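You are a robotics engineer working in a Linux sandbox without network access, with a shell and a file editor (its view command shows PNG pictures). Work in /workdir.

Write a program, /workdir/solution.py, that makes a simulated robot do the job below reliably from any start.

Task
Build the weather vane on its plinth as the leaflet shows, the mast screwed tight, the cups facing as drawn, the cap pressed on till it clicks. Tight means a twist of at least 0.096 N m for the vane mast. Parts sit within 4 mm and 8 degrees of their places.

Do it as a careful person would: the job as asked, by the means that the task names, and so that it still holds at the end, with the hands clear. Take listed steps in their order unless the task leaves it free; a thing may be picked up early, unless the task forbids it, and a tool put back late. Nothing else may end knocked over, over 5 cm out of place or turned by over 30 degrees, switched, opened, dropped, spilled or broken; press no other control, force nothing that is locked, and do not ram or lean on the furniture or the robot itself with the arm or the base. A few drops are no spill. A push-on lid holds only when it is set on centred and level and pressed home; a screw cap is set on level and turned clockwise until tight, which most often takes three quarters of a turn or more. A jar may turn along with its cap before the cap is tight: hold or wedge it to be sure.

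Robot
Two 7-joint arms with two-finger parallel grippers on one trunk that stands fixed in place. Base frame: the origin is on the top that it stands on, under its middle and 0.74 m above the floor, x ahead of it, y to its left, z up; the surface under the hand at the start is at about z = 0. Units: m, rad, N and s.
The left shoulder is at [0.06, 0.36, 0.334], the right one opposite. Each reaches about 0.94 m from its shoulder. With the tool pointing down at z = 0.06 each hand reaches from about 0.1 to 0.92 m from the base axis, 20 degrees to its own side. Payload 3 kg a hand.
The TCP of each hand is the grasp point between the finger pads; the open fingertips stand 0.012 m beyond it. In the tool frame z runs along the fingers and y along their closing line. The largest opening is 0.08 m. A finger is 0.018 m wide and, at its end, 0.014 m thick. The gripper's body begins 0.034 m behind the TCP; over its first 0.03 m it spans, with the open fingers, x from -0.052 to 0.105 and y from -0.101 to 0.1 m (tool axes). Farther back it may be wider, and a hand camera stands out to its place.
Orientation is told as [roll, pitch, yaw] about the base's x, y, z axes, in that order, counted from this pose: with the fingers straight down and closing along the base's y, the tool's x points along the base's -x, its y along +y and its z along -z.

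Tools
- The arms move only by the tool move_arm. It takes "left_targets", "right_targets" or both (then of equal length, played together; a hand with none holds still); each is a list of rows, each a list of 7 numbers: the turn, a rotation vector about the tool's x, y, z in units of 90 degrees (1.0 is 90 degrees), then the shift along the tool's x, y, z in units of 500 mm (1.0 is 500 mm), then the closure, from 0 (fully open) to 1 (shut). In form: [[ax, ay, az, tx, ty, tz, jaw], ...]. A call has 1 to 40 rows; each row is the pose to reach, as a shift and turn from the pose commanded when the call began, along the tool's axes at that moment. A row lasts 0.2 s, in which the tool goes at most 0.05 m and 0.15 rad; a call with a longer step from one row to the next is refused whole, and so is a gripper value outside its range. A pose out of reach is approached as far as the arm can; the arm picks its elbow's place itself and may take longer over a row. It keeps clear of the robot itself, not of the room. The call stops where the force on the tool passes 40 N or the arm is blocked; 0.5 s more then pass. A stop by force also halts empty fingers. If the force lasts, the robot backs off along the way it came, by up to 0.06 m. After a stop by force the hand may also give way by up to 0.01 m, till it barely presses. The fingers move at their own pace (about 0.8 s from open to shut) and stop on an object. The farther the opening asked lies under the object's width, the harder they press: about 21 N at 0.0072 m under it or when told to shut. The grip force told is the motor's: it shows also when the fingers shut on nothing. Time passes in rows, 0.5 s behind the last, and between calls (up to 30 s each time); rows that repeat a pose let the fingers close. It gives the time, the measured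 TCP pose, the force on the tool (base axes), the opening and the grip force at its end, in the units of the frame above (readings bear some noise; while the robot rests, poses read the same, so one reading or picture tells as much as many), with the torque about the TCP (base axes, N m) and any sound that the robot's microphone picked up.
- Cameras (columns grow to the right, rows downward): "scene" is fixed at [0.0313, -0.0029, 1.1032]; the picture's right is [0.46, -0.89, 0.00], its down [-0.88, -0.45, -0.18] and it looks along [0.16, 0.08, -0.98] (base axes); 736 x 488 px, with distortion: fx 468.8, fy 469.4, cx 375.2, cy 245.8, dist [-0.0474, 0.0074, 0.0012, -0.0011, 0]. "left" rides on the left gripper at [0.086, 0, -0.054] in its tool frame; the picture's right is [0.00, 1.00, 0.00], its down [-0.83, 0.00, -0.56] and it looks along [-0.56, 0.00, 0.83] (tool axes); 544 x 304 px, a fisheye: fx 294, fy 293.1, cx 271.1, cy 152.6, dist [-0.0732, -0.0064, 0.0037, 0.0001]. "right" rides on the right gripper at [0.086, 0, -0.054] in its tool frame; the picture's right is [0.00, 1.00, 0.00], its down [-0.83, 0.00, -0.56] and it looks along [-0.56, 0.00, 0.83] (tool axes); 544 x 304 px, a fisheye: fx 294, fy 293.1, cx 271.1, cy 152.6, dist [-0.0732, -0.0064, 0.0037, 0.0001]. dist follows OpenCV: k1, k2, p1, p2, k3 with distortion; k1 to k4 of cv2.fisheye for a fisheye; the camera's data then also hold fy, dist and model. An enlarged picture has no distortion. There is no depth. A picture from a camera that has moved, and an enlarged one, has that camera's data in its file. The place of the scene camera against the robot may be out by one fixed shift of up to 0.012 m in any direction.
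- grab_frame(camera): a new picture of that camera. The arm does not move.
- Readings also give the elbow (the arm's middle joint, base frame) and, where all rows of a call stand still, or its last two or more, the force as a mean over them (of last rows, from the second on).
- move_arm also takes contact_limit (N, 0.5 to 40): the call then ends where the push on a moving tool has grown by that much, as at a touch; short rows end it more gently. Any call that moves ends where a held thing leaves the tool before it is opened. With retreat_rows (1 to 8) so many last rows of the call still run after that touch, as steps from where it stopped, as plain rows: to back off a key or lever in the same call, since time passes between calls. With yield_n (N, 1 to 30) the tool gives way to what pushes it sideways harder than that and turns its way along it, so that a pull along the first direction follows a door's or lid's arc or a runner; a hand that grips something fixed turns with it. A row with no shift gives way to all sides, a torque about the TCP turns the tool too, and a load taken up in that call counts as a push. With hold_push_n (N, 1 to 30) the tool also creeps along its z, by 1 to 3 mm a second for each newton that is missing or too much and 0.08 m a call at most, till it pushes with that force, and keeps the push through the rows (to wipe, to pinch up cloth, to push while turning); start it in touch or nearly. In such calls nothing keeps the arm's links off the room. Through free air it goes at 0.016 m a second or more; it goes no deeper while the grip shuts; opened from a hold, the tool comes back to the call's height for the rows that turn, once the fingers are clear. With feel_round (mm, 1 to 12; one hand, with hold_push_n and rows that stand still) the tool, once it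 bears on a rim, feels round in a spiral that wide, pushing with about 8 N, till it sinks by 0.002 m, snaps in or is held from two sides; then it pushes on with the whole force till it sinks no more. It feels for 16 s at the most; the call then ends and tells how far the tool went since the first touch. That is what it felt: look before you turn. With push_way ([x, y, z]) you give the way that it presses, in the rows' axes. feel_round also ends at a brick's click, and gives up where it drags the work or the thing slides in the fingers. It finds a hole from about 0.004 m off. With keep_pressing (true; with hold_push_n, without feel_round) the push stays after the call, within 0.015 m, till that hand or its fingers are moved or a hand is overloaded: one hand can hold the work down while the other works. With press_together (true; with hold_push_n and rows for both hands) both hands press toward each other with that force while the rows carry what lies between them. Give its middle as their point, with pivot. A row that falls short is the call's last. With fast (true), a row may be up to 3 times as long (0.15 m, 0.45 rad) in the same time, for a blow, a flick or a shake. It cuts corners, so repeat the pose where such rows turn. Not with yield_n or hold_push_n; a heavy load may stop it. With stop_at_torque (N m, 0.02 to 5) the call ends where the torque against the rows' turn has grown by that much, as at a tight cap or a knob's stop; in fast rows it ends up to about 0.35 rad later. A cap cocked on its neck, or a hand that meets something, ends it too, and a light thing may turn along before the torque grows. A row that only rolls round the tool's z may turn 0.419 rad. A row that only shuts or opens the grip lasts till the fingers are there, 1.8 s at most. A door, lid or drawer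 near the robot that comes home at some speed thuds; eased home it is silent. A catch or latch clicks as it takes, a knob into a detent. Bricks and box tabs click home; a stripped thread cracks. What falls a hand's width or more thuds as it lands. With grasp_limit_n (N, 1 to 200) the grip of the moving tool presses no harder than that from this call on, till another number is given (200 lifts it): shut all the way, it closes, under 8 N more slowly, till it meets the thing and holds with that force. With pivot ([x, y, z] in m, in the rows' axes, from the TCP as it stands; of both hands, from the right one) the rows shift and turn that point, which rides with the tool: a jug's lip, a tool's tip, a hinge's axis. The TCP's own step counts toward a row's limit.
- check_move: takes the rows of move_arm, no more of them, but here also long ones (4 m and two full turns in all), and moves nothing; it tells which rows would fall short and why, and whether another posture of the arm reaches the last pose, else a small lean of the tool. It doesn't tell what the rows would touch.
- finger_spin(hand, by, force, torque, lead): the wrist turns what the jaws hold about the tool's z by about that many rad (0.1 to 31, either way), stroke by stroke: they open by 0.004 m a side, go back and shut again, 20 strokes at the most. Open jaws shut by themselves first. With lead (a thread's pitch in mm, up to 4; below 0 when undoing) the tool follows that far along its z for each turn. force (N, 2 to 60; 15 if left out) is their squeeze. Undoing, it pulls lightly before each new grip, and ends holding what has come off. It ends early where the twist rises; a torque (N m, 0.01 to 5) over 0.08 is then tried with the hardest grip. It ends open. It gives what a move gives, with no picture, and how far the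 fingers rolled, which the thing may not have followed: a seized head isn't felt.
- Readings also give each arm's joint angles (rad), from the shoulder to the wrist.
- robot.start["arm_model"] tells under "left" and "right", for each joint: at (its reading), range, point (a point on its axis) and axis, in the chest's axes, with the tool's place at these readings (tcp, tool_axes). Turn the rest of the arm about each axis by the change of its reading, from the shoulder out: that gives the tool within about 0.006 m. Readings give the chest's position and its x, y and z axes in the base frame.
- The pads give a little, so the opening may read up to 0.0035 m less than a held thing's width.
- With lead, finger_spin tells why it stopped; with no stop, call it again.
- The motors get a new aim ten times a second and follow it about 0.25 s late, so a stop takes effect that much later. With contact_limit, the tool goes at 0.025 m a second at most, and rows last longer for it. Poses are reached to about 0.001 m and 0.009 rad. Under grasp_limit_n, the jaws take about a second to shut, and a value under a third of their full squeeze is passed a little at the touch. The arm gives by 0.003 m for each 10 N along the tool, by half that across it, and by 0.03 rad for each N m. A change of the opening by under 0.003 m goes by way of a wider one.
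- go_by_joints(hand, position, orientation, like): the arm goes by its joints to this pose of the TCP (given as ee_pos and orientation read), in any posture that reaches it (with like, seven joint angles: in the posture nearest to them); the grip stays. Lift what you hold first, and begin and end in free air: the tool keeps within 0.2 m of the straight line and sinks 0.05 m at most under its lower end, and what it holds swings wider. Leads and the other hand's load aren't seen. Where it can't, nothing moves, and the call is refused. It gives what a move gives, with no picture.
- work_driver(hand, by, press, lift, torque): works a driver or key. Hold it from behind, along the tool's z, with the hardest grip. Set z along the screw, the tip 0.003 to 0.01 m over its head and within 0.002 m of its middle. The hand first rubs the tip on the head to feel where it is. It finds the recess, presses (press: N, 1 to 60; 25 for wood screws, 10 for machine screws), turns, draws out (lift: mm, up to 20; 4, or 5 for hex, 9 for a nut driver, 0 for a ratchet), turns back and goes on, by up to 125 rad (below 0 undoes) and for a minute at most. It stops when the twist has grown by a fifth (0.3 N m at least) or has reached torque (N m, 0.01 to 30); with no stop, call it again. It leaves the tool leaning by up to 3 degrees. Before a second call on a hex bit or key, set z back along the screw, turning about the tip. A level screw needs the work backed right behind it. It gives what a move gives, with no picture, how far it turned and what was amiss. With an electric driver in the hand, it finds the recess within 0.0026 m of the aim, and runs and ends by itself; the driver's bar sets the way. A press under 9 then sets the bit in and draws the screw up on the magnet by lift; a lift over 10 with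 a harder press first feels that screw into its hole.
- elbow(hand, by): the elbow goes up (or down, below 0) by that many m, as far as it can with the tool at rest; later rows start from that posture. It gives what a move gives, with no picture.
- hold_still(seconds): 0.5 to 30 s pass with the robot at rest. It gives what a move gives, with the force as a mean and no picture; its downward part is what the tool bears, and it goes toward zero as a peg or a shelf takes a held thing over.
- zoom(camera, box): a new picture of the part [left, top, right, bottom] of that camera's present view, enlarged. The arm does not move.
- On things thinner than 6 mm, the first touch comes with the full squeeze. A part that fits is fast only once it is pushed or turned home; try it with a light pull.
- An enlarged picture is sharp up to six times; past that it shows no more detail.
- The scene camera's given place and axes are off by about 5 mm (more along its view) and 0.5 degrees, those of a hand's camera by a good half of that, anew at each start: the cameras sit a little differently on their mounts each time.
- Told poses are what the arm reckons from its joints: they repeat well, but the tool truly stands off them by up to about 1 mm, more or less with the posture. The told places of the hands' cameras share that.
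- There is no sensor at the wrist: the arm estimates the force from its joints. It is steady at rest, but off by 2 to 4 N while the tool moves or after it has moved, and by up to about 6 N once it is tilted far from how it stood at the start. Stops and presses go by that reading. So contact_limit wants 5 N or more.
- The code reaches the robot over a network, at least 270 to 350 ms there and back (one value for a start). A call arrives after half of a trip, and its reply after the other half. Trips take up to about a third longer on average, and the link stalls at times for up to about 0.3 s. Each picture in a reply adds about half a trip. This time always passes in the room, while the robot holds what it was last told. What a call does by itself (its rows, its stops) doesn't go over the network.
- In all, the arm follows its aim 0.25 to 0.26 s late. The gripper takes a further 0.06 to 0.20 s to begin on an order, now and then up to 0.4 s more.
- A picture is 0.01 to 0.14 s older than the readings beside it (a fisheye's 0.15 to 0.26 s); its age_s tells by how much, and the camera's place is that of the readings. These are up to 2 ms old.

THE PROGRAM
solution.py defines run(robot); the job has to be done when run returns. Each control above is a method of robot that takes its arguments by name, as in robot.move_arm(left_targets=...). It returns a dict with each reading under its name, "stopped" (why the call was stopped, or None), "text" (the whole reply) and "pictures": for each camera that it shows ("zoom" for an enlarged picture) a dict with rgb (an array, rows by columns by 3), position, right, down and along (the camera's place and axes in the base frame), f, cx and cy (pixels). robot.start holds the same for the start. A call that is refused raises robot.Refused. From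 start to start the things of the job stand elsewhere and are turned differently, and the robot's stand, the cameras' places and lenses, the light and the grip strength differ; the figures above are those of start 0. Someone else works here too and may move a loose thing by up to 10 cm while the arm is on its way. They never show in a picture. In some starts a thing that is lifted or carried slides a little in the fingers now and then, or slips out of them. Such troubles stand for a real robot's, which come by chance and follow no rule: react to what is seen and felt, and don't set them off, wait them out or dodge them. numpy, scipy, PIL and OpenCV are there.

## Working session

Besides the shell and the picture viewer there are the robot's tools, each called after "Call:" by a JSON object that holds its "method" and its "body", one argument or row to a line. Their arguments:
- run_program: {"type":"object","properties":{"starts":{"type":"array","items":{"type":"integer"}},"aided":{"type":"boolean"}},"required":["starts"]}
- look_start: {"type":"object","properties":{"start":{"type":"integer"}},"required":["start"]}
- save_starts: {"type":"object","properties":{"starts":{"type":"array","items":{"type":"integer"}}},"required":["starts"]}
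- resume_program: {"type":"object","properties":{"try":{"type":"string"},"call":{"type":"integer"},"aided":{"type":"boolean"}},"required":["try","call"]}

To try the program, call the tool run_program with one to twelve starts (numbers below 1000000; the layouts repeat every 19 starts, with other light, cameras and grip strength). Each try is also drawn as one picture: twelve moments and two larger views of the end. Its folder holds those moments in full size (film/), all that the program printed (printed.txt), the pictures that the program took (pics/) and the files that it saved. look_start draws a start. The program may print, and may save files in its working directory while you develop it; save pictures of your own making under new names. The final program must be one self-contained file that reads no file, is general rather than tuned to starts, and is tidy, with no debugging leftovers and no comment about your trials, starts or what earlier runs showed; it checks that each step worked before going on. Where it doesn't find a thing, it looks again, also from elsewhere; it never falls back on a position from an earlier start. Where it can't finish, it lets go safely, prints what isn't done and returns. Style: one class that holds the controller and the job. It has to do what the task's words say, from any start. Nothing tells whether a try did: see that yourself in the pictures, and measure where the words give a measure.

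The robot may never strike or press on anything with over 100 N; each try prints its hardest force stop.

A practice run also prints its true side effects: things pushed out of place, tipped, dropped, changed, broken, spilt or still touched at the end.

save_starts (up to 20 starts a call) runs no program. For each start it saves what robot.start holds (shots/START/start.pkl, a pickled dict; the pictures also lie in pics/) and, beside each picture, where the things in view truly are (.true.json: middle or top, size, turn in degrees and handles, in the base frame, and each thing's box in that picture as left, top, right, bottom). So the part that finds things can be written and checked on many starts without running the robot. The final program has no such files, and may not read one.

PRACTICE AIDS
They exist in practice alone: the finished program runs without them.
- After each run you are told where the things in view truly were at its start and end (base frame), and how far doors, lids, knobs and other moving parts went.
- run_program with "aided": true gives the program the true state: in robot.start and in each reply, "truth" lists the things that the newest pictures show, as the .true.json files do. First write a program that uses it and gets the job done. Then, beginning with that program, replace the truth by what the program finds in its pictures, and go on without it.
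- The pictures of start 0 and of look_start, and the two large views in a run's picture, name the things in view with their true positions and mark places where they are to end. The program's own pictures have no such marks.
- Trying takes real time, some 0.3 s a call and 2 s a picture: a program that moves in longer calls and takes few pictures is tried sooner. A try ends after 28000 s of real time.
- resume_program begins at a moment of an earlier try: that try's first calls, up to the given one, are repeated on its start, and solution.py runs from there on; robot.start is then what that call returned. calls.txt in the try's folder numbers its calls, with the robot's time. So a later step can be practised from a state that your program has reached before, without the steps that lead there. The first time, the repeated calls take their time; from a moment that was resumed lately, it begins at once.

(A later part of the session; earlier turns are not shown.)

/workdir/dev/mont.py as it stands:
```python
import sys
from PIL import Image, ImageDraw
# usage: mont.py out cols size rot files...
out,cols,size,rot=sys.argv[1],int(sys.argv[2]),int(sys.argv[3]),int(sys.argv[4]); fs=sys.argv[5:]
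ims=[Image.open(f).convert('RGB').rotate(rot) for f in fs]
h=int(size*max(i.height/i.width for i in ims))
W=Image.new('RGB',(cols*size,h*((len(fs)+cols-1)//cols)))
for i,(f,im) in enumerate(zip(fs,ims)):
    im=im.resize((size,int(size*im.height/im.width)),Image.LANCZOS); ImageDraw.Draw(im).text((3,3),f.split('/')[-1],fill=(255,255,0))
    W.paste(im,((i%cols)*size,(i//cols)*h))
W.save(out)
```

Call:
{"method": "run_program", "body": {
  "starts": [120,121,122,123,124]
}}

```text
start 120: the program ran to its end; ended at 2060 s after 775 calls; force stops 0; side effects: none; picture: runs/034_start120/film.png
truly, at the start (base frame, m): north tile middle [0.245, 0.265, 0.044], turned 0.0 degrees; east tile middle [0.245, 0.165, 0.044], turned 0.0 degrees; south tile middle [0.245, 0.315, 0.044], turned 0.0 degrees; west tile middle [0.245, 0.215, 0.044], turned 0.0 degrees; bearing bead middle [0.47, 0.07, 0.026], turned -90.0 degrees; arrow shaft middle [0.455, 0.255, 0.029], turned -90.0 degrees; arrow head middle [0.36, 0.173, 0.041], turned -90.0 degrees; tail fin middle [0.36, 0.315, 0.044], turned -90.0 degrees; spacer tube middle [0.47, 0.005, 0.04], turned -90.0 degrees; rotor cross middle [0.405, -0.295, 0.03], turned -45.0 degrees; wind cup middle [0.248, -0.328, 0.047], turned -149.0 degrees; wind cup middle [0.408, -0.122, 0.047], turned 49.0 degrees; wind cup middle [0.204, -0.197, 0.047], turned -68.0 degrees; wind cup middle [0.241, -0.487, 0.024], turned -178.0 degrees; vane mast middle [0.47, -0.14, 0.115], turned -90.0 degrees; spindle cap middle [0.47, -0.065, 0.028], turned -90.0 degrees
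truly, at the end (base frame, m): north tile middle [0.359, -0.005, 0.056], turned -90.0 degrees; east tile middle [0.305, -0.058, 0.056], turned 0.0 degrees; south tile middle [0.253, -0.005, 0.056], turned -90.0 degrees; west tile middle [0.306, 0.048, 0.056], turned 0.0 degrees; bearing bead middle [0.306, -0.005, 0.135], turned -70.0 degrees; arrow shaft middle [0.305, -0.004, 0.152], turned 88.0 degrees; arrow head middle [0.302, -0.096, 0.17], turned -92.0 degrees; tail fin middle [0.309, 0.085, 0.172], turned -92.0 degrees; spacer tube middle [0.305, -0.005, 0.183], turned -31.0 degrees; rotor cross middle [0.305, -0.005, 0.215], turned 0.0 degrees; wind cup middle [0.306, -0.071, 0.233], turned -90.0 degrees; wind cup middle [0.307, 0.062, 0.232], turned 90.0 degrees; wind cup middle [0.372, -0.005, 0.23], turned 0.0 degrees; wind cup middle [0.465, -0.375, 0.035], turned -8.0 degrees; vane mast middle [0.305, -0.005, 0.14], turned -60.0 degrees; spindle cap middle [0.285, -0.265, 0.028], turned -79.0 degrees
Trying again, as the cup does not go in.
Trying again, as there is no free way for the arm.
Trying again, as a part is not to be seen.
Trying again, as a part is not to be seen.
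Trying again, as a part is not to be seen.
Trying again, as a part is not to be seen.
Trying again, as a part is not to be seen.
Stopped, as a part is not to be seen.
Not done: the white cup, the black cap.

start 121: the program ran to its end; ended at 1167 s after 598 calls; force stops 0; side effects: none; picture: runs/034_start121/film.png
truly, at the start (base frame, m): north tile middle [0.245, 0.265, 0.044], turned 0.0 degrees; east tile middle [0.245, 0.165, 0.044], turned 0.0 degrees; south tile middle [0.245, 0.315, 0.044], turned 0.0 degrees; west tile middle [0.245, 0.215, 0.044], turned 0.0 degrees; bearing bead middle [0.47, 0.07, 0.026], turned -90.0 degrees; arrow shaft middle [0.455, 0.255, 0.029], turned -90.0 degrees; arrow head middle [0.36, 0.173, 0.041], turned -90.0 degrees; tail fin middle [0.36, 0.315, 0.044], turned -90.0 degrees; spacer tube middle [0.47, 0.005, 0.04], turned -90.0 degrees; rotor cross middle [0.405, -0.295, 0.03], turned -45.0 degrees; wind cup middle [0.193, -0.256, 0.047], turned -121.0 degrees; wind cup middle [0.344, -0.118, 0.047], turned 93.0 degrees; wind cup middle [0.243, -0.188, 0.047], turned 71.0 degrees; wind cup middle [0.2, -0.345, 0.047], turned 21.0 degrees; vane mast middle [0.47, -0.14, 0.115], turned -90.0 degrees; spindle cap middle [0.47, -0.065, 0.028], turned -90.0 degrees
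truly, at the end (base frame, m): north tile middle [0.358, -0.006, 0.056], turned -91.0 degrees; east tile middle [0.305, -0.058, 0.056], turned -1.0 degrees; south tile middle [0.252, -0.005, 0.056], turned -90.0 degrees; west tile middle [0.306, 0.048, 0.056], turned -1.0 degrees; bearing bead middle [0.305, -0.005, 0.135], turned 174.0 degrees; arrow shaft middle [0.305, -0.005, 0.152], turned -90.0 degrees; arrow head middle [0.305, -0.097, 0.169], turned -90.0 degrees; tail fin middle [0.306, 0.085, 0.172], turned -90.0 degrees; spacer tube middle [0.305, -0.005, 0.183], turned 171.0 degrees; rotor cross middle [0.305, -0.005, 0.215], turned -1.0 degrees; wind cup middle [0.303, -0.07, 0.232], turned -91.0 degrees; wind cup middle [0.307, 0.061, 0.232], turned 89.0 degrees; wind cup middle [0.239, -0.003, 0.232], turned 179.0 degrees; wind cup middle [0.371, -0.006, 0.232], turned -1.0 degrees; vane mast middle [0.305, -0.005, 0.14], turned -59.0 degrees; spindle cap middle [0.305, -0.005, 0.237], turned 114.0 degrees
Trying again, as the head slipped out of the fingers.
The weather vane is built.

start 122: the program ran to its end; ended at 1094 s after 569 calls; force stops 0; side effects: none; picture: runs/034_start122/film.png
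truly, at the start (base frame, m): north tile middle [0.245, 0.265, 0.044], turned 0.0 degrees; east tile middle [0.245, 0.165, 0.044], turned 0.0 degrees; south tile middle [0.245, 0.315, 0.044], turned 0.0 degrees; west tile middle [0.245, 0.215, 0.044], turned 0.0 degrees; bearing bead middle [0.47, 0.07, 0.026], turned -90.0 degrees; arrow shaft middle [0.455, 0.255, 0.029], turned -90.0 degrees; arrow head middle [0.36, 0.173, 0.041], turned -90.0 degrees; tail fin middle [0.36, 0.315, 0.044], turned -90.0 degrees; spacer tube middle [0.47, 0.005, 0.04], turned -90.0 degrees; rotor cross middle [0.405, -0.295, 0.03], turned -45.0 degrees; wind cup middle [0.209, -0.126, 0.047], turned 38.0 degrees; wind cup middle [0.421, 0.008, 0.047], turned -35.0 degrees; wind cup middle [0.416, -0.08, 0.047], turned 114.0 degrees; wind cup middle [0.209, -0.274, 0.047], turned -50.0 degrees; vane mast middle [0.47, -0.14, 0.115], turned -90.0 degrees; spindle cap middle [0.47, -0.065, 0.028], turned -90.0 degrees
truly, at the end (base frame, m): north tile middle [0.358, -0.005, 0.056], turned -91.0 degrees; east tile middle [0.305, -0.058, 0.056], turned -1.0 degrees; south tile middle [0.252, -0.004, 0.056], turned -91.0 degrees; west tile middle [0.306, 0.048, 0.056], turned -1.0 degrees; bearing bead middle [0.305, -0.005, 0.135], turned -99.0 degrees; arrow shaft middle [0.305, -0.005, 0.152], turned 89.0 degrees; arrow head middle [0.303, -0.096, 0.169], turned -91.0 degrees; tail fin middle [0.306, 0.085, 0.172], turned -91.0 degrees; spacer tube middle [0.305, -0.005, 0.183], turned -1.0 degrees; rotor cross middle [0.305, -0.005, 0.215], turned -1.0 degrees; wind cup middle [0.304, -0.071, 0.232], turned -91.0 degrees; wind cup middle [0.239, -0.003, 0.232], turned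 179.0 degrees; wind cup middle [0.371, -0.006, 0.232], turned -1.0 degrees; wind cup middle [0.307, 0.061, 0.232], turned 89.0 degrees; vane mast middle [0.305, -0.005, 0.14], turned -60.0 degrees; spindle cap middle [0.305, -0.005, 0.237], turned 28.0 degrees
The weather vane is built.

start 123: the program ran to its end; ended at 1183 s after 601 calls; force stops 0; side effects: none; picture: runs/034_start123/film.png
truly, at the start (base frame, m): north tile middle [0.245, 0.215, 0.044], turned 0.0 degrees; east tile middle [0.245, 0.115, 0.044], turned 0.0 degrees; south tile middle [0.245, 0.265, 0.044], turned 0.0 degrees; west tile middle [0.245, 0.165, 0.044], turned 0.0 degrees; bearing bead middle [0.47, 0.02, 0.026], turned -90.0 degrees; arrow shaft middle [0.455, 0.205, 0.029], turned -90.0 degrees; arrow head middle [0.36, 0.123, 0.041], turned -90.0 degrees; tail fin middle [0.36, 0.265, 0.044], turned -90.0 degrees; spacer tube middle [0.47, -0.045, 0.04], turned -90.0 degrees; rotor cross middle [0.405, -0.345, 0.03], turned -45.0 degrees; wind cup middle [0.245, -0.35, 0.048], turned -90.0 degrees; wind cup middle [0.349, -0.183, 0.047], turned 3.0 degrees; wind cup middle [0.207, -0.044, 0.047], turned 83.0 degrees; wind cup middle [0.208, -0.448, 0.047], turned 45.0 degrees; vane mast middle [0.47, -0.19, 0.115], turned -90.0 degrees; spindle cap middle [0.47, -0.115, 0.028], turned -90.0 degrees
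truly, at the end (base frame, m): north tile middle [0.358, -0.055, 0.056], turned -90.0 degrees; east tile middle [0.304, -0.108, 0.056], turned 180.0 degrees; south tile middle [0.252, -0.055, 0.056], turned -90.0 degrees; west tile middle [0.306, -0.002, 0.056], turned 0.0 degrees; bearing bead middle [0.305, -0.054, 0.135], turned 122.0 degrees; arrow shaft middle [0.305, -0.055, 0.152], turned -90.0 degrees; arrow head middle [0.305, -0.147, 0.169], turned -90.0 degrees; tail fin middle [0.306, 0.034, 0.172], turned -91.0 degrees; spacer tube middle [0.305, -0.055, 0.183], turned -31.0 degrees; rotor cross middle [0.305, -0.055, 0.215], turned 0.0 degrees; wind cup middle [0.305, -0.121, 0.232], turned -90.0 degrees; wind cup middle [0.371, -0.055, 0.232], turned 0.0 degrees; wind cup middle [0.306, 0.012, 0.232], turned 90.0 degrees; wind cup middle [0.239, -0.054, 0.232], turned -180.0 degrees; vane mast middle [0.305, -0.055, 0.14], turned -62.0 degrees; spindle cap middle [0.305, -0.055, 0.237], turned 28.0 degrees
The weather vane is built.

start 124: the program ran to its end; ended at 1236 s after 640 calls; force stops 0; side effects: none; picture: runs/034_start124/film.png
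truly, at the start (base frame, m): north tile middle [0.245, 0.265, 0.044], turned 0.0 degrees; east tile middle [0.245, 0.165, 0.044], turned 0.0 degrees; south tile middle [0.245, 0.315, 0.044], turned 0.0 degrees; west tile middle [0.245, 0.215, 0.044], turned 0.0 degrees; bearing bead middle [0.47, 0.07, 0.026], turned -90.0 degrees; arrow shaft middle [0.455, 0.255, 0.029], turned -90.0 degrees; arrow head middle [0.36, 0.173, 0.041], turned -90.0 degrees; tail fin middle [0.36, 0.315, 0.044], turned -90.0 degrees; spacer tube middle [0.47, 0.005, 0.04], turned -90.0 degrees; rotor cross middle [0.405, -0.295, 0.03], turned -45.0 degrees; wind cup middle [0.223, -0.338, 0.047], turned 79.0 degrees; wind cup middle [0.29, -0.111, 0.047], turned -117.0 degrees; wind cup middle [0.356, -0.111, 0.047], turned 121.0 degrees; wind cup middle [0.21, -0.239, 0.047], turned -36.0 degrees; vane mast middle [0.47, -0.14, 0.115], turned -90.0 degrees; spindle cap middle [0.47, -0.065, 0.028], turned -90.0 degrees
truly, at the end (base frame, m): north tile middle [0.358, -0.006, 0.056], turned -90.0 degrees; east tile middle [0.306, -0.058, 0.056], turned 0.0 degrees; south tile middle [0.253, -0.005, 0.056], turned -90.0 degrees; west tile middle [0.306, 0.048, 0.056], turned 0.0 degrees; bearing bead middle [0.306, -0.005, 0.135], turned 179.0 degrees; arrow shaft middle [0.306, -0.005, 0.152], turned -91.0 degrees; arrow head middle [0.304, -0.097, 0.169], turned -91.0 degrees; tail fin middle [0.307, 0.084, 0.172], turned -91.0 degrees; spacer tube middle [0.306, -0.005, 0.183], turned 2.0 degrees; rotor cross middle [0.305, -0.005, 0.215], turned 0.0 degrees; wind cup middle [0.305, -0.071, 0.232], turned -90.0 degrees; wind cup middle [0.239, -0.005, 0.232], turned -180.0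 degrees; wind cup middle [0.306, 0.061, 0.232], turned 90.0 degrees; wind cup middle [0.372, -0.005, 0.232], turned 0.0 degrees; vane mast middle [0.305, -0.005, 0.14], turned -90.0 degrees; spindle cap middle [0.305, -0.005, 0.237], turned -1.0 degrees
Trying again, as the mast slipped out of the fingers.
Trying again, as the cross slipped out of the fingers.
The weather vane is built.
```

View /workdir/runs/034_start120/film.png

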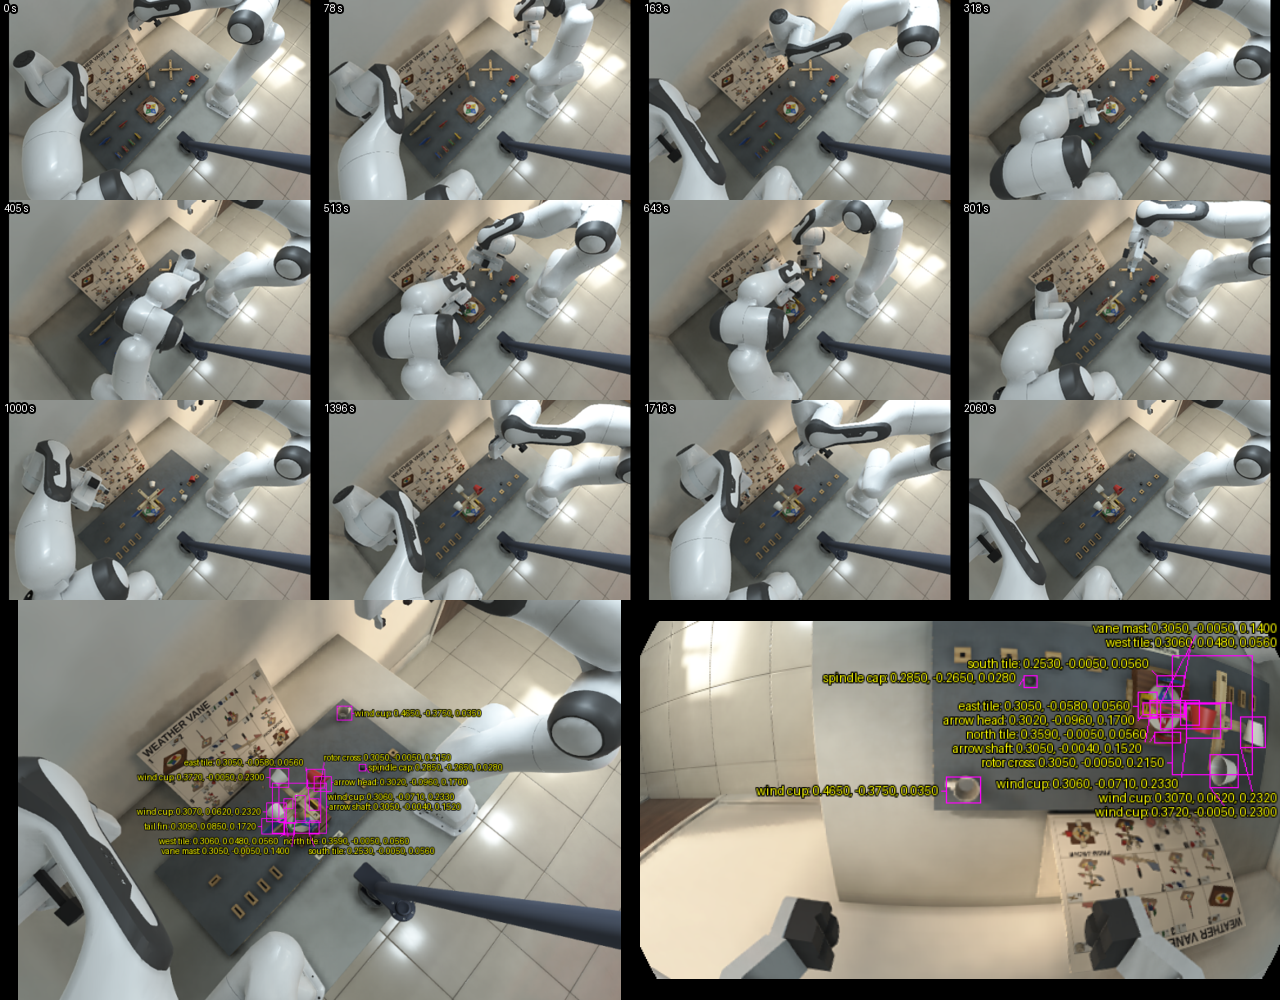

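```bash
cd /workdir && ls runs/034_start120 | head; ls runs/034_start120/pics | wc -l; cat dev/seq.py | head -30; python3 dev/seq.py runs/034_start120 | cut -c1-200 | tail -70
```

```text
calls.txt
film
film.png
pics
printed.txt
solution.py
806
"""seq.py RUNDIR [from to]: compact call list with picture numbers"""
import sys,glob
r=sys.argv[1]; a,b=(int(sys.argv[2]),int(sys.argv[3])) if len(sys.argv)>2 else (0,9999)
fs=iter(sorted((int(f.split('/')[-1].split('_')[0]) for f in glob.glob(r+'/pics/*_zoom.png')))); p=0; out=[]
for l in open(r+'/calls.txt'):
    c=l.split(); t=float(c[1]); s=f'z{next(fs,0)}' if c[3]=='zoom' else c[3][0]
    if a<=int(c[0])<=b: out.append(s+(f'(+{t-p:.0f})' if t-p>8 else '')+(f'[{c[0]}@{t:.0f}]' if int(c[0])%50==0 else ''))
    p=t
print(' '.join(out))
g g z3 z4 z6 z7 z8 z9 z10 z11 z12 z13 g(+32) g z17 z18 z19 z20 z21 z22 g(+30) z26 g z28 g(+33) z31 g z33 m(+26) g g z38 m m m z43 g g g g z49 z50 m z52 z54 m z56 z57 m z59[50@179] z60 m m z64 z65 m g 
```

```bash
cd /workdir && python3 dev/seq.py runs/034_start120 330 800; head -3 runs/034_start120/calls.txt | cut -c1-200; cat dev/replay.py | head -60
```

```text
g(+12) g m g z366 m m m z370 g g g z374 z375 m z377 z378 m z380 z381 m[350@932] z383 z384 m m z387 z388 m(+12) g g z393 m m m z397 g g g g z402 z403 m z405 z406 m z408 z409 m z411 z412 m m z415 z416 g m g g z422 m m m z426 g g m g z431 z432 m z434[400@1030] z435 m z437 z438 m z440 z441 m m z444 z445 g m g g z450 m m m z455 g g m g z460 z461 m z463 z464 m z466 z467 m z469 z470 m z472 z473 m z475 z476 m z478 z479 m z481 z482 m z484 z485[450@1107] m z488 z489 m z491 z492 m z494 z495 m z497 z498 m z500 z501 m z503 z504 m z506 z507 m z509 z510 m z512 z513 m z515 z516 m z518 z519 m m z522 g g z525 z527 m z529 z530 m z532 z533 m z535 z536 m[500@1182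] m m z540 z541 g g g m g z548 z549 z550 z551 z552 z553 g(+10) g z556 z557 z558 z559 z560 z561 g z563 g z565 g(+26) m g z570 m m m z574 g g z577 z578 m z580 z581 m z583 z584 m z586 z587 m m[550@1289] z590 z591 m g g z595 m m m z599 g z605 g(+16) g z610 m m m m m z616 m g m g z621 z622 z623 z624 z625 z626 g g z629 z630 z631 z632 z633 z634 g(+25) g z637 z638 z639 z640 z642 z643 g(+32) g z646[600@1431] z647 z648 z649 z650 z651 g(+32) g z654 z655 z656 z657 z659 z660 g(+12) g z663 z664 z665 z666 z667 z668 g(+21) g z671 z672 z673 z674 z675 z676 g(+32) g z680 z681 z682 z683 z684 z685 g(+32) g z688 z689 z690 z691 z692 z693 g(+12) g z696 z697 z698[650@1604] z699 z700 z701 g(+20) g z704 z705 z706 z707 z708 z709 g(+30) g z713 z714 z715 z716 z717 z718 g(+32) g z721 z722 z723 z724 z725 z726 g(+12) g z729 z730 z732 z733 z734 z735 g(+20) g z738 z739 z740 z741 z742 z743 g(+31) g z746 z747 z748 z749 z750[700@1779] z751 g(+31) g z755 z756 z757 z758 z759 z760 g(+16) g z763 z764 z765 z766 z767 z768 g(+31) g z771 z772 z773 z774 z775 z776 g(+32) g z779 z781 z782 z783 z784 z785 g(+32) g z788 z789 z790 z791 z792 z793 g(+10) g z796 z797 z798 z799 z800 z801 g(+23)[750@1984] g z804 z805 z806 z807 z808 z809 g(+30) g z813 z814 z815 z816 z817 z818 g(+32) g g g
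1 2.0 s go_by_joints
2 4.3 s go_by_joints
3 4.7 s zoom
"""replays the first survey of a recorded try offline, then goes on kinematically"""
import sys
__name__='x'; exec(open('/workdir/dev/fake.py').read())
class Rep(Off):
    live=True
    def zoom(s,hand,frame):
        if not s.live: return Record()
        f=s.files.pop(0)[:-5]; j=json.load(open(f+'.json')); rgb=np.array(Image.open(f+'.png').convert('RGB'))
        cam=pose(j['position'],rot(rotvec(np.stack([j['right'],j['down'],j['along']],1))))
        return make_view(rgb,cam@inv(s.told[hand.name])@hand.mount,j['f'],j['cx'],j['cy'])
    def calibrate(s,hand):
        hand.T=s.true_T(hand); Dev.calibrate(s,hand)
    def true_T(s,hand):
        j=json.load(open(s.files[0]))
        return pose(j['position'],rot(rotvec(np.stack([j['right'],j['down'],j['along']],1))))@inv(s.told[hand.name])
    def look_closer(s,*a): return []
    def survey(s):
        if s.live: Dev.survey(s); s.live=False
        s.unsure=False
def replay(run,n):
    os.makedirs(f'/tmp/w{n}',exist_ok=True); os.chdir(f'/tmp/w{n}'); r=Fake(n); d=Rep(r); d.dir=f'/workdir/runs/{run}_start{n}'; d.files=sorted(__import__('glob').glob(d.dir+'/pics/*_zoom.json'),key=lambda f:int(os.path.basename(f).split('_')[0])); d.told={h.name:h.mount.copy() for h in d.hands}; d.c0=time.process_time()
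    f=f'/tmp/rep_{run}_{n}.pkl'
    if os.path.exists(f):
        st=pickle.load(open(f,'rb')); d.live=False; d.unsure=False
        for t,T in zip((d.plinth,d.board,*d.parts),st.pop('T')): t.T=T
        vars(d).update(st)
    else:
        d.survey(); pickle.dump(dict(T=[t.T for t in(d.plinth,d.board,*d.parts)],**{k:getattr(d,k) for k in('walls','free','fixtures','pins')}),open(f,'wb'))
    return d
def allok(opts):
    ok=[]
    for o in opts:
        while o.checks and np.isfinite(o.cost): o.cost+=o.checks.pop()(o)
        if np.isfinite(o.cost): ok.append(o)
    return ok
```

```bash
cd /workdir && sed -n 1,119p dev/p5_find.py
```

```text
# ---------------------------------------------------------------------------------------------- finding things

# Lightness, red less green and green less blue, as logarithms counted from the board's colour; then their spreads.
COLOURS = {'board': ((-0.06, -0.01, -0.01), (0.15, 0.035, 0.035)), 'black': ((-0.8, 0.02, 0.0), (0.3, 0.04, 0.04)),
           'white': ((0.5, 0.06, 0.05), (0.3, 0.045, 0.055)), 'wood': ((0.15, 0.16, 0.28), (0.4, 0.06, 0.08)),
           'brown': ((-0.12, 0.34, 0.25), (0.25, 0.05, 0.06)), 'red': ((-0.25, 0.85, 0.08), (0.5, 0.25, 0.08)),
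           'yellow': ((-0.2, 0.22, 0.95), (0.6, 0.07, 0.22)), 'blue': ((-0.3, -0.24, -0.42), (0.4, 0.08, 0.13)),
           'green': ((-0.25, -0.42, 0.38), (0.5, 0.13, 0.13))}
RIM = np.ones((9, 9), np.uint8)


def lies_over(thing, points):
    """Which of the points are straight over the thing's bounding box."""
    middle, half = bounds(thing.model.corners)
    return (np.abs(apply(inv(thing.T), points) - middle) < half)[..., :2].all(-1)


def outlined(view, region):
    """The pixels of a region that lie between sharp edges: what shows of a white thing on the pale table."""
    grey = np.uint8((np.log(view.smooth.mean(2) + 10) - 3.6).clip(0, 2) * 127)
    edges = cv2.Canny(grey, 14, 30, L2gradient=True) & region
    _, labels, boxes, _ = cv2.connectedComponentsWithStats(cv2.dilate(edges, RIM))
    filled = np.zeros_like(edges)
    for label in np.flatnonzero(boxes[:, 2:4].max(1) < 170):
        cv2.fillConvexPoly(filled, cv2.convexHull(cv2.findNonZero(edges * (labels == label))), 1)
    return filled > 0


def classify(view, board, wide=False):
    """Gives the view a map for each colour, and `open`: the pixels over the board or, if wide, the table round it."""
    pixels = np.stack(np.meshgrid(*map(np.arange, view.size)), 2)
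    top, foot = (back_project(view, pixels, board.T[2, 3] - depth) for depth in (0, BOARD_HEIGHT))
    inner = lies_over(board, top)
    outer = lies_over(Record(model=TABLE, T=board.T), foot) & ~inner & ~lies_over(board, foot) & wide
    table = cv2.erode(np.uint8(outer), RIM, iterations=2)
    view.open, logs = cv2.erode(np.uint8(inner), RIM[:3, :3]) | table, np.log(view.smooth + 10)
    for region in inner, outer:
        logs[region] -= np.median(logs[region], 0) if region.any() else 0
    shade = logs @ np.float32([[1 / 3, 1, 0], [1 / 3, -1, 1], [1 / 3, 0, -1]])
    light = cv2.medianBlur(np.uint8(128 + 100 * (shade[..., 0] * view.open).clip(-1, 1)), 121)
    shade[..., 0] -= ((light - 128.0) / 100).clip(-0.4, 0.2)
    odds = np.array([(1 + (((shade - mean) / spread) ** 2).sum(2) / 10) ** -7 / spread.prod()
                     for mean, spread in np.float32(list(COLOURS.values()))])
    view.maps = dict(zip(COLOURS, odds / odds.sum(0)))
    glare, pale = view.smooth[..., :2].min(2) > 235, view.smooth[..., 2] > 222
    view.maps['white'][glare], view.maps['wood'][glare] = pale[glare], ~pale[glare]
    view.maps['white'][outlined(view, table) & (norm(shade / (1, 0.15, 0.15)) < 1)] = 1


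def cover(view, T, solids):
    """The silhouette of some solids with a margin, and the pixel at its top left."""
    outlines = [project(view, apply(T, solid)).clip(-300, 850) for solid in solids
                if apply(inv(view.T) @ T, solid)[:, 2].min() > 0.03]
    corners = np.concatenate(outlines or [[(0, 0)]]).astype(int)
    low, high = corners.min(0) - 6, corners.max(0) + 7
    mask = np.zeros((high - low)[::-1], np.uint8)
    for outline in outlines:
        cv2.fillConvexPoly(mask, cv2.convexHull(np.int32((outline - low) * 8)), 1, shift=3)
    return mask, low


def window(image, corner, size):
    """A part of an image, with zeros beyond its border."""
    return cv2.warpAffine(image, np.float32([[1, 0, -corner[0]], [0, 1, -corner[1]]]), tuple(map(int, size)))


def blot(view, thing):
    """Marks the pixels of a known thing as telling nothing about any other."""
    mask, corner = cover(view, thing.T, thing.model.solids)
    view.open &= 1 - window(cv2.dilate(mask, RIM[:4, :4]), -corner, view.size)


def overlap(view, colour, mask, corner, reach=(0, 0)):
    """For shifts of a silhouette: the area in it that has the colour, and the area that tells for or against it."""
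    frame = corner - reach, np.add(mask.shape[::-1], np.multiply(reach, 2))
    shown = np.float32(window(view.open, *frame))
    tint = window(view.maps[colour], *frame) * shown
    inside, visible, beside = [
        cv2.matchTemplate(image, np.float32(template), cv2.TM_CCORR) if any(reach) else np.vdot(image, template)
        for image, template in ((tint, mask), (shown, mask), (tint, cv2.dilate(mask, RIM) - mask))]
    return inside / (mask.sum() + 1), (visible + 0.8 * beside) / (mask.sum() + 1)


def agreement(views, thing):
    """How well the colours in the views bear out a thing's pose (0 to 1), and in how many views' worth it shows."""
    middle, inside, shown = apply(thing.T, thing.model.middle), 0, 0
    for view in views:
        margin = 1.5 * view.f * thing.model.radius / norm(middle - view.T[:3, 3])
        if (np.abs(project(view, middle) - view.size / 2) < view.size / 2 + margin).all():
            silhouette = cover(view, thing.T, thing.model.dyed)
            inside, shown = np.add((inside, shown), overlap(view, thing.colour, *silhouette))
    return inside / (shown + 0.1), shown


def showing(m, turn):
    """The model of what shows of a resting part: if it stands, its peg may be in a holder."""
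    return m.body if turn[2, 2] > 0.9 else m


def guesses(view, thing, ground, count):
    """For each patch of the thing's colour and each way to rest, so many poses that explain the patch best."""
    m = thing.model
    middle, half = bounds(np.concatenate(m.dyed))

    def resting(pixel, stance):
        point = back_project(view, pixel, 0.04)
        for _ in range(2):
            point = back_project(view, pixel, ground(point) + ((middle - m.corners) @ stance[2]).max())
        return point

    patches = cv2.morphologyEx(np.uint8(view.maps[thing.colour] > 0.5) & view.open, cv2.MORPH_CLOSE, RIM[:5, :5])
    for left, top, width, height, area in cv2.connectedComponentsWithStats(patches)[2][1:]:
        centre = np.array([left + width / 2, top + height / 2])
        span = 2 * norm(half) * view.f / norm(back_project(view, centre, 0.02) - view.T[:3, 3])
        for stances in m.stances if np.hypot(width, height) > 0.3 * span else ():
            point, solids, scored = resting(centre, stances[0]), showing(m, stances[0]).dyed, []
            for stance in stances:
```

```bash
cd /workdir && P=runs/034_start120/pics; f(){ for n in "$@"; do ls $P/$(printf %03d $n)_zoom.png; done; }; python3 dev/mont.py /tmp/m1.png 6 250 0 $(f 450 455 460 461 482 519 522 540 570 574 590 591 595 599 605 610 616 629 630 631 632 633 634 638); python3 dev/mont.py /tmp/m2.png 6 250 0 $(f 621 622 623 624 625 626 637 638 639 640 642 643 646 647 648 649 650 651 654 655 656 657 659 660)
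```

```text
(no output)
```

View /tmp/m1.png

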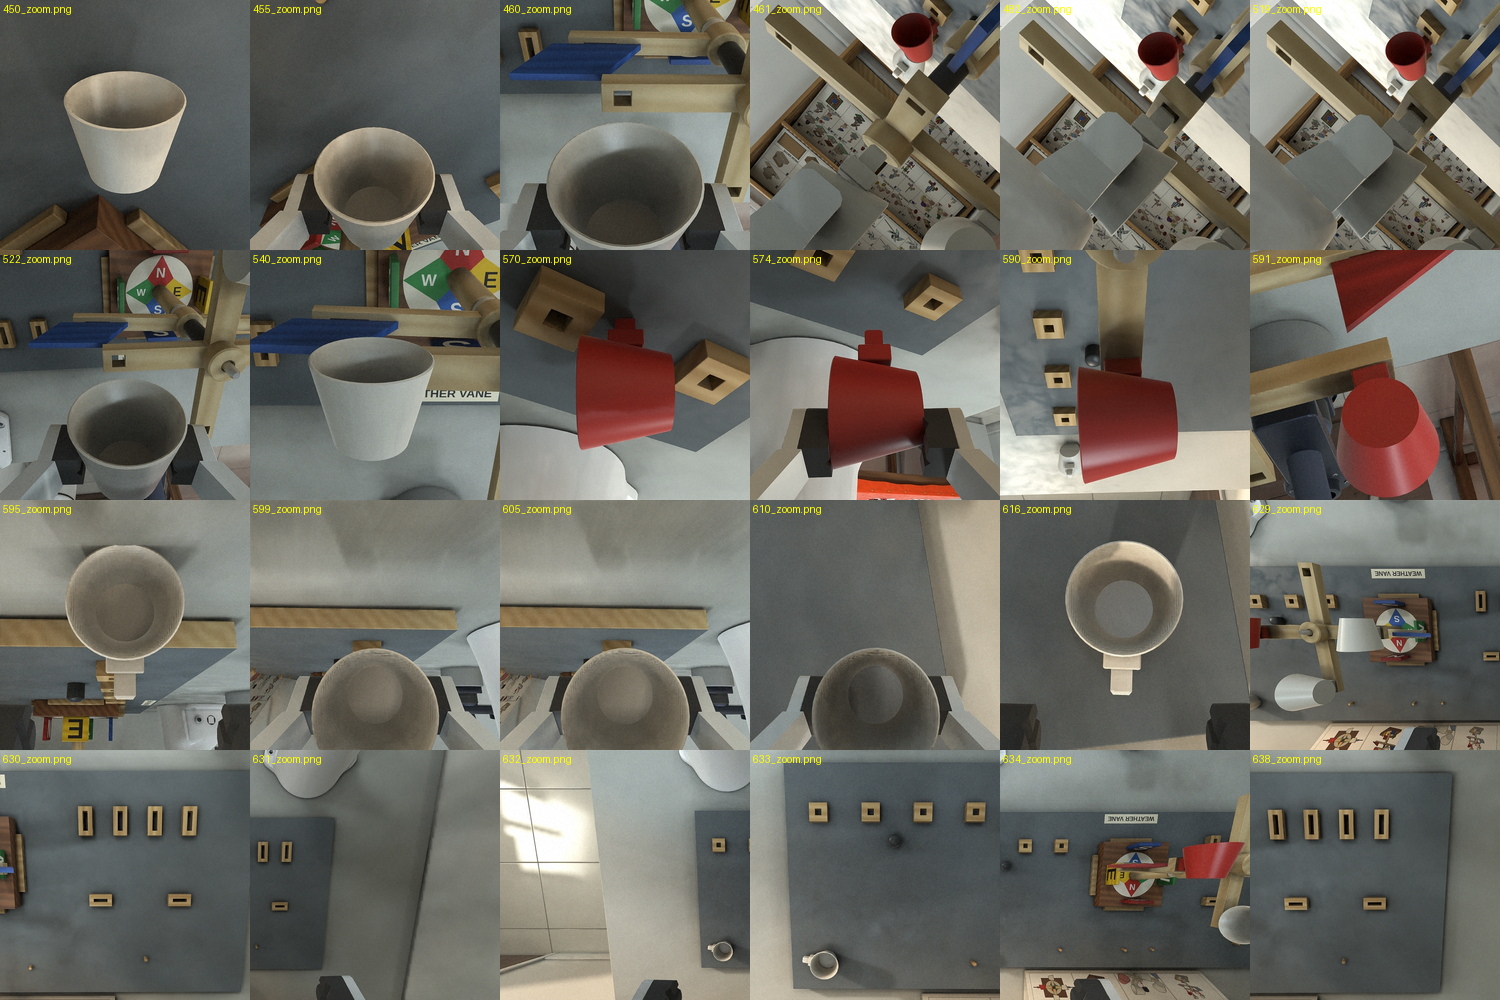

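View /tmp/m2.png

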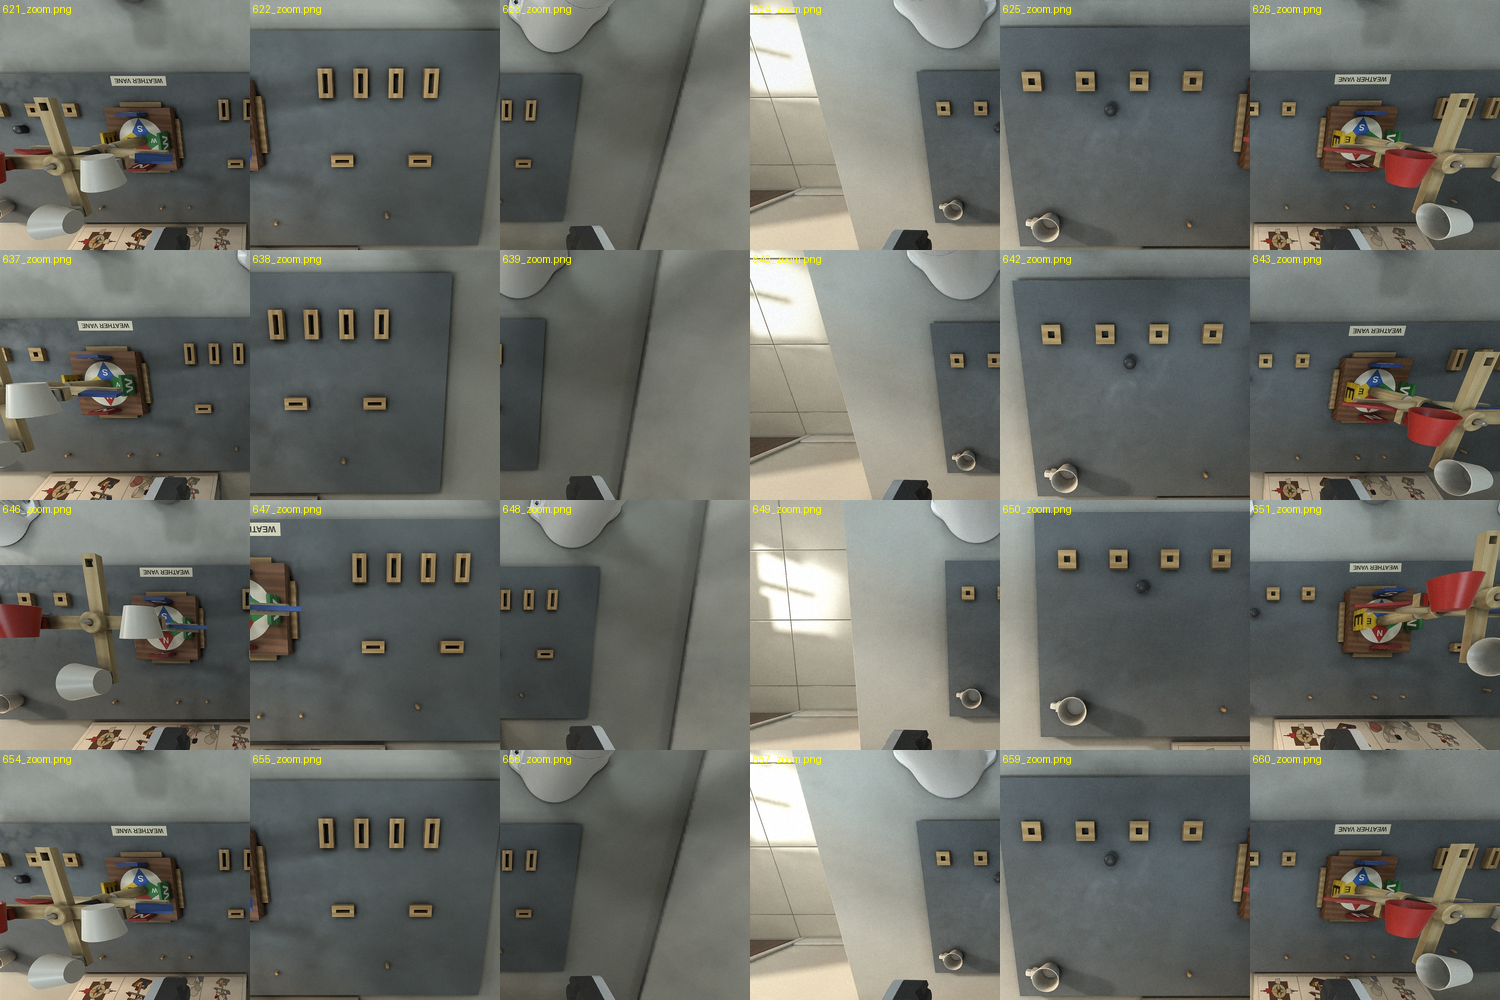

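```bash
cd /workdir && cat dev/tmp/wt4.py | head -40; sed -n 1,30p dev/fake.py | cut -c1-200; sed -n 755,790p dev/p6_job.py
```

```text
import sys
args=sys.argv[1:]; sys.argv=['x']; RUN=args.pop(0)
src=open('/workdir/dev/tmp/wt2.py').read()
a=src.index('def variants'); b=src.index('for n in map')
new='''def variants(d,hand,part,ks):
    if part.name!='tile': return [(1,1,np.zeros(3))]*4
    d.queue=list(ks); got=[]; tr=d.trials
    d.look=lambda h,*a: d.zoom(h,None)
    def trials(thing,*a):
        t=tr(thing,*a)
        if thing is part: got.append(t)
        return t
    d.trials=trials; T0=part.T
    c=time.process_time(); VaneBuilder.watch(d,hand,part); del d.trials; c=time.process_time()-c
    print(ks[0],part.name,' | '.join(' '.join('%.2f'%(t.score+t.handicap) for t in g if hasattr(t,'score')) for g in got),'turned %.0f'%np.degrees(norm(rotvec((inv(T0)@part.T)[:3,:3]))),'cpu %.1f'%c,flush=True)
    hand.grasp=inv(hand.T)@T0 if norm(rotvec((inv(T0)@part.T)[:3,:3]))>1 else hand.grasp
    return [(1,1,np.zeros(3))]*4
'''
tail=src[b:].replace('sys.argv[1:]','args').replace("'024'","RUN").replace("pairs[:4]","pairs[:5]").replace("        d=base(RUN,n); d.queue=[]","        if at>1: break\n        d=base(RUN,n); d.queue=[]")
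tail='\n'.join(l for l in tail.split('\n') if not l.startswith(('            print(n,ks[0]','    print(\'MEAN')))
exec(src[:a]+new+tail)
"""kinematic stand-in for the robot: checks planning offline (no pictures)"""
import sys,json
src=''.join(open(f'/workdir/dev/{p}.py').read() for p in('p1_geom','p2_kit','p3_fit','p4_arm','p5_find','p6_job','harness'))
exec(compile(src,'all','exec'))
class Fake:
    class Refused(Exception): pass
    def __init__(s,n):
        s.start=pickle.load(open(f'/workdir/shots/{n}/start.pkl','rb'))
        tr=json.load(open(f'/workdir/shots/{n}/pics/000_scene.true.json')); tr=tr if isinstance(tr,list) else tr['things']
        for h in('left','right'):
            try: t2=json.load(open(f'/workdir/shots/{n}/pics/000_{h}.true.json')); tr+=[t for t in(t2 if isinstance(t2,list) else t2['things']) if not any(t['centre']==u['centre'] for u in tr)]
            except FileNotFoundError: pass
        if n==6: tr.append(dict(name='wind cup',centre=[0.241,-0.487,0.024],yaw=-178.0,tilt=168))
        s.start['truth']=tr
        s.r={k:v for k,v in s.start.items()}; s.r['text']=''; s.r['stopped']=None; s.arm={h:make_arm(s.start['arm_model'][h],np.array([0,0,.334])) for h in('left','right')}; s.n=0
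    def put(s,h,T,q):
        s.r[h+'_ee_pos']=T[:3,3].round(5).tolist(); s.r[h+'_orientation']=Rotation.from_matrix(T[:3,:3]@TOOL_DOWN).as_euler('xyz').round(5).tolist(); s.r[h+'_joint angles']=list(q); return dict(s.r)
    def go_by_joints(s,hand,position,orientation,like):
        s.r['clock']+=1.5+np.abs(np.array(like)-s.r[hand+'_joint angles']).max()*1.2; s.n+=1
        return s.put(hand,pose(position,Rotation.from_euler('xyz',orientation).as_matrix()@TOOL_DOWN),like)
    def move_arm(s,**k):
        h='left' if 'left_targets' in k else 'right'; row=np.array(k[h+'_targets'][-1]); assert len(k[h+'_targets'])<=40
        T=pose(s.r[h+'_ee_pos'],Rotation.from_euler('xyz',s.r[h+'_orientation']).as_matrix()@TOOL_DOWN)@pose(row[3:6]*.5,rot(row[:3]*PI/2))
        s.r[h+'_opening']=0.08*(1-row[6]) if row[6]<1 else s.width; s.r['clock']+=1+0.2*len(k[h+'_targets'])
        q,c=inverse(s.arm[h],T,np.array(s.r[h+'_joint angles']))
        if not np.isfinite(c[0]): print('   ?? move out of planned reach',h,T[:3,3].round(3),q.round(2))
        return dict(s.put(h,T,q[0]),text='click' if k.get('contact_limit')==14 else '')
    def finger_spin(s,**k): return dict(s.r,stopped=None,text='',**{'fingers rolled':min(k['by'],9)})
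class Off(Dev):
    def save(s): pass
        lens, off_axis = hand.lens, angle(local, Z)
        size = np.array(lens['rgb'].shape[1::-1])
        pixel = lens['f'] * off_axis * (1 + lens['dist'][0] * off_axis ** 2) * unit(local[:2])
        half = np.clip(lens['f'] * radius / norm(local), 45, 150)
        middle = np.clip(pixel + (lens['cx'], lens['cy']), half, size - half)
        return self.zoom(hand, [*(middle - half), *(middle + half)])

    def zoom(self, hand, frame):
        """An enlarged picture.  The camera's pose in it is later, and so more settled, than the last reading."""
        picture = self.robot.zoom(camera=hand.name, box=[int(v) for v in frame])['pictures']['zoom']
        self.locate(hand, camera_pose(picture) @ inv(hand.told_mount))
        return make_view(picture['rgb'], hand.T @ hand.mount, picture['f'], picture['cx'], picture['cy'])

    def calibrate(self, hand):
        """Finds how the camera sits on the hand from its view of the open fingers."""
        views = [self.look(hand, apply(hand.T, (0, side * 0.05, -0.003)), 0.028) for side in (1, -1)]
        fingers = Record(model=OPEN_FINGERS, T=hand.T, pivot=hand.mount[:3, 3], slack=slack(5, 0.35, 0.35))
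        fit(views, [fingers])
        if fingers.match > 0.75:
            hand.mount, hand.calibrated = inv(fingers.T) @ hand.T @ hand.mount, True

    def overview(self, first):
        """Enlarged pictures of the board from above by both hands; after the first ones, from somewhere else."""
        views = []
        for hand in self.hands:
            ahead, aside = (0, 0) if first else self.random.uniform((-0.02, -0.08), (0.12, 0.08))
            T = pose((0.31 + ahead, self.board.T[1, 3] + hand.side * (0.24 + aside), 0.365),
                     TOOL_DOWN @ rot(Y * (0.3 + 2 * ahead)))
            self.open(hand, 0.08)
            self.travel(hand, T, inverse(hand.arm, T)[0][0])
        for hand in self.hands:
            if not hand.calibrated:
                self.calibrate(hand)
            views += [self.zoom(hand, (left, 10, left + 220, 230)) for left in (40, 162, 284) if hand.calibrated]
        return views
```

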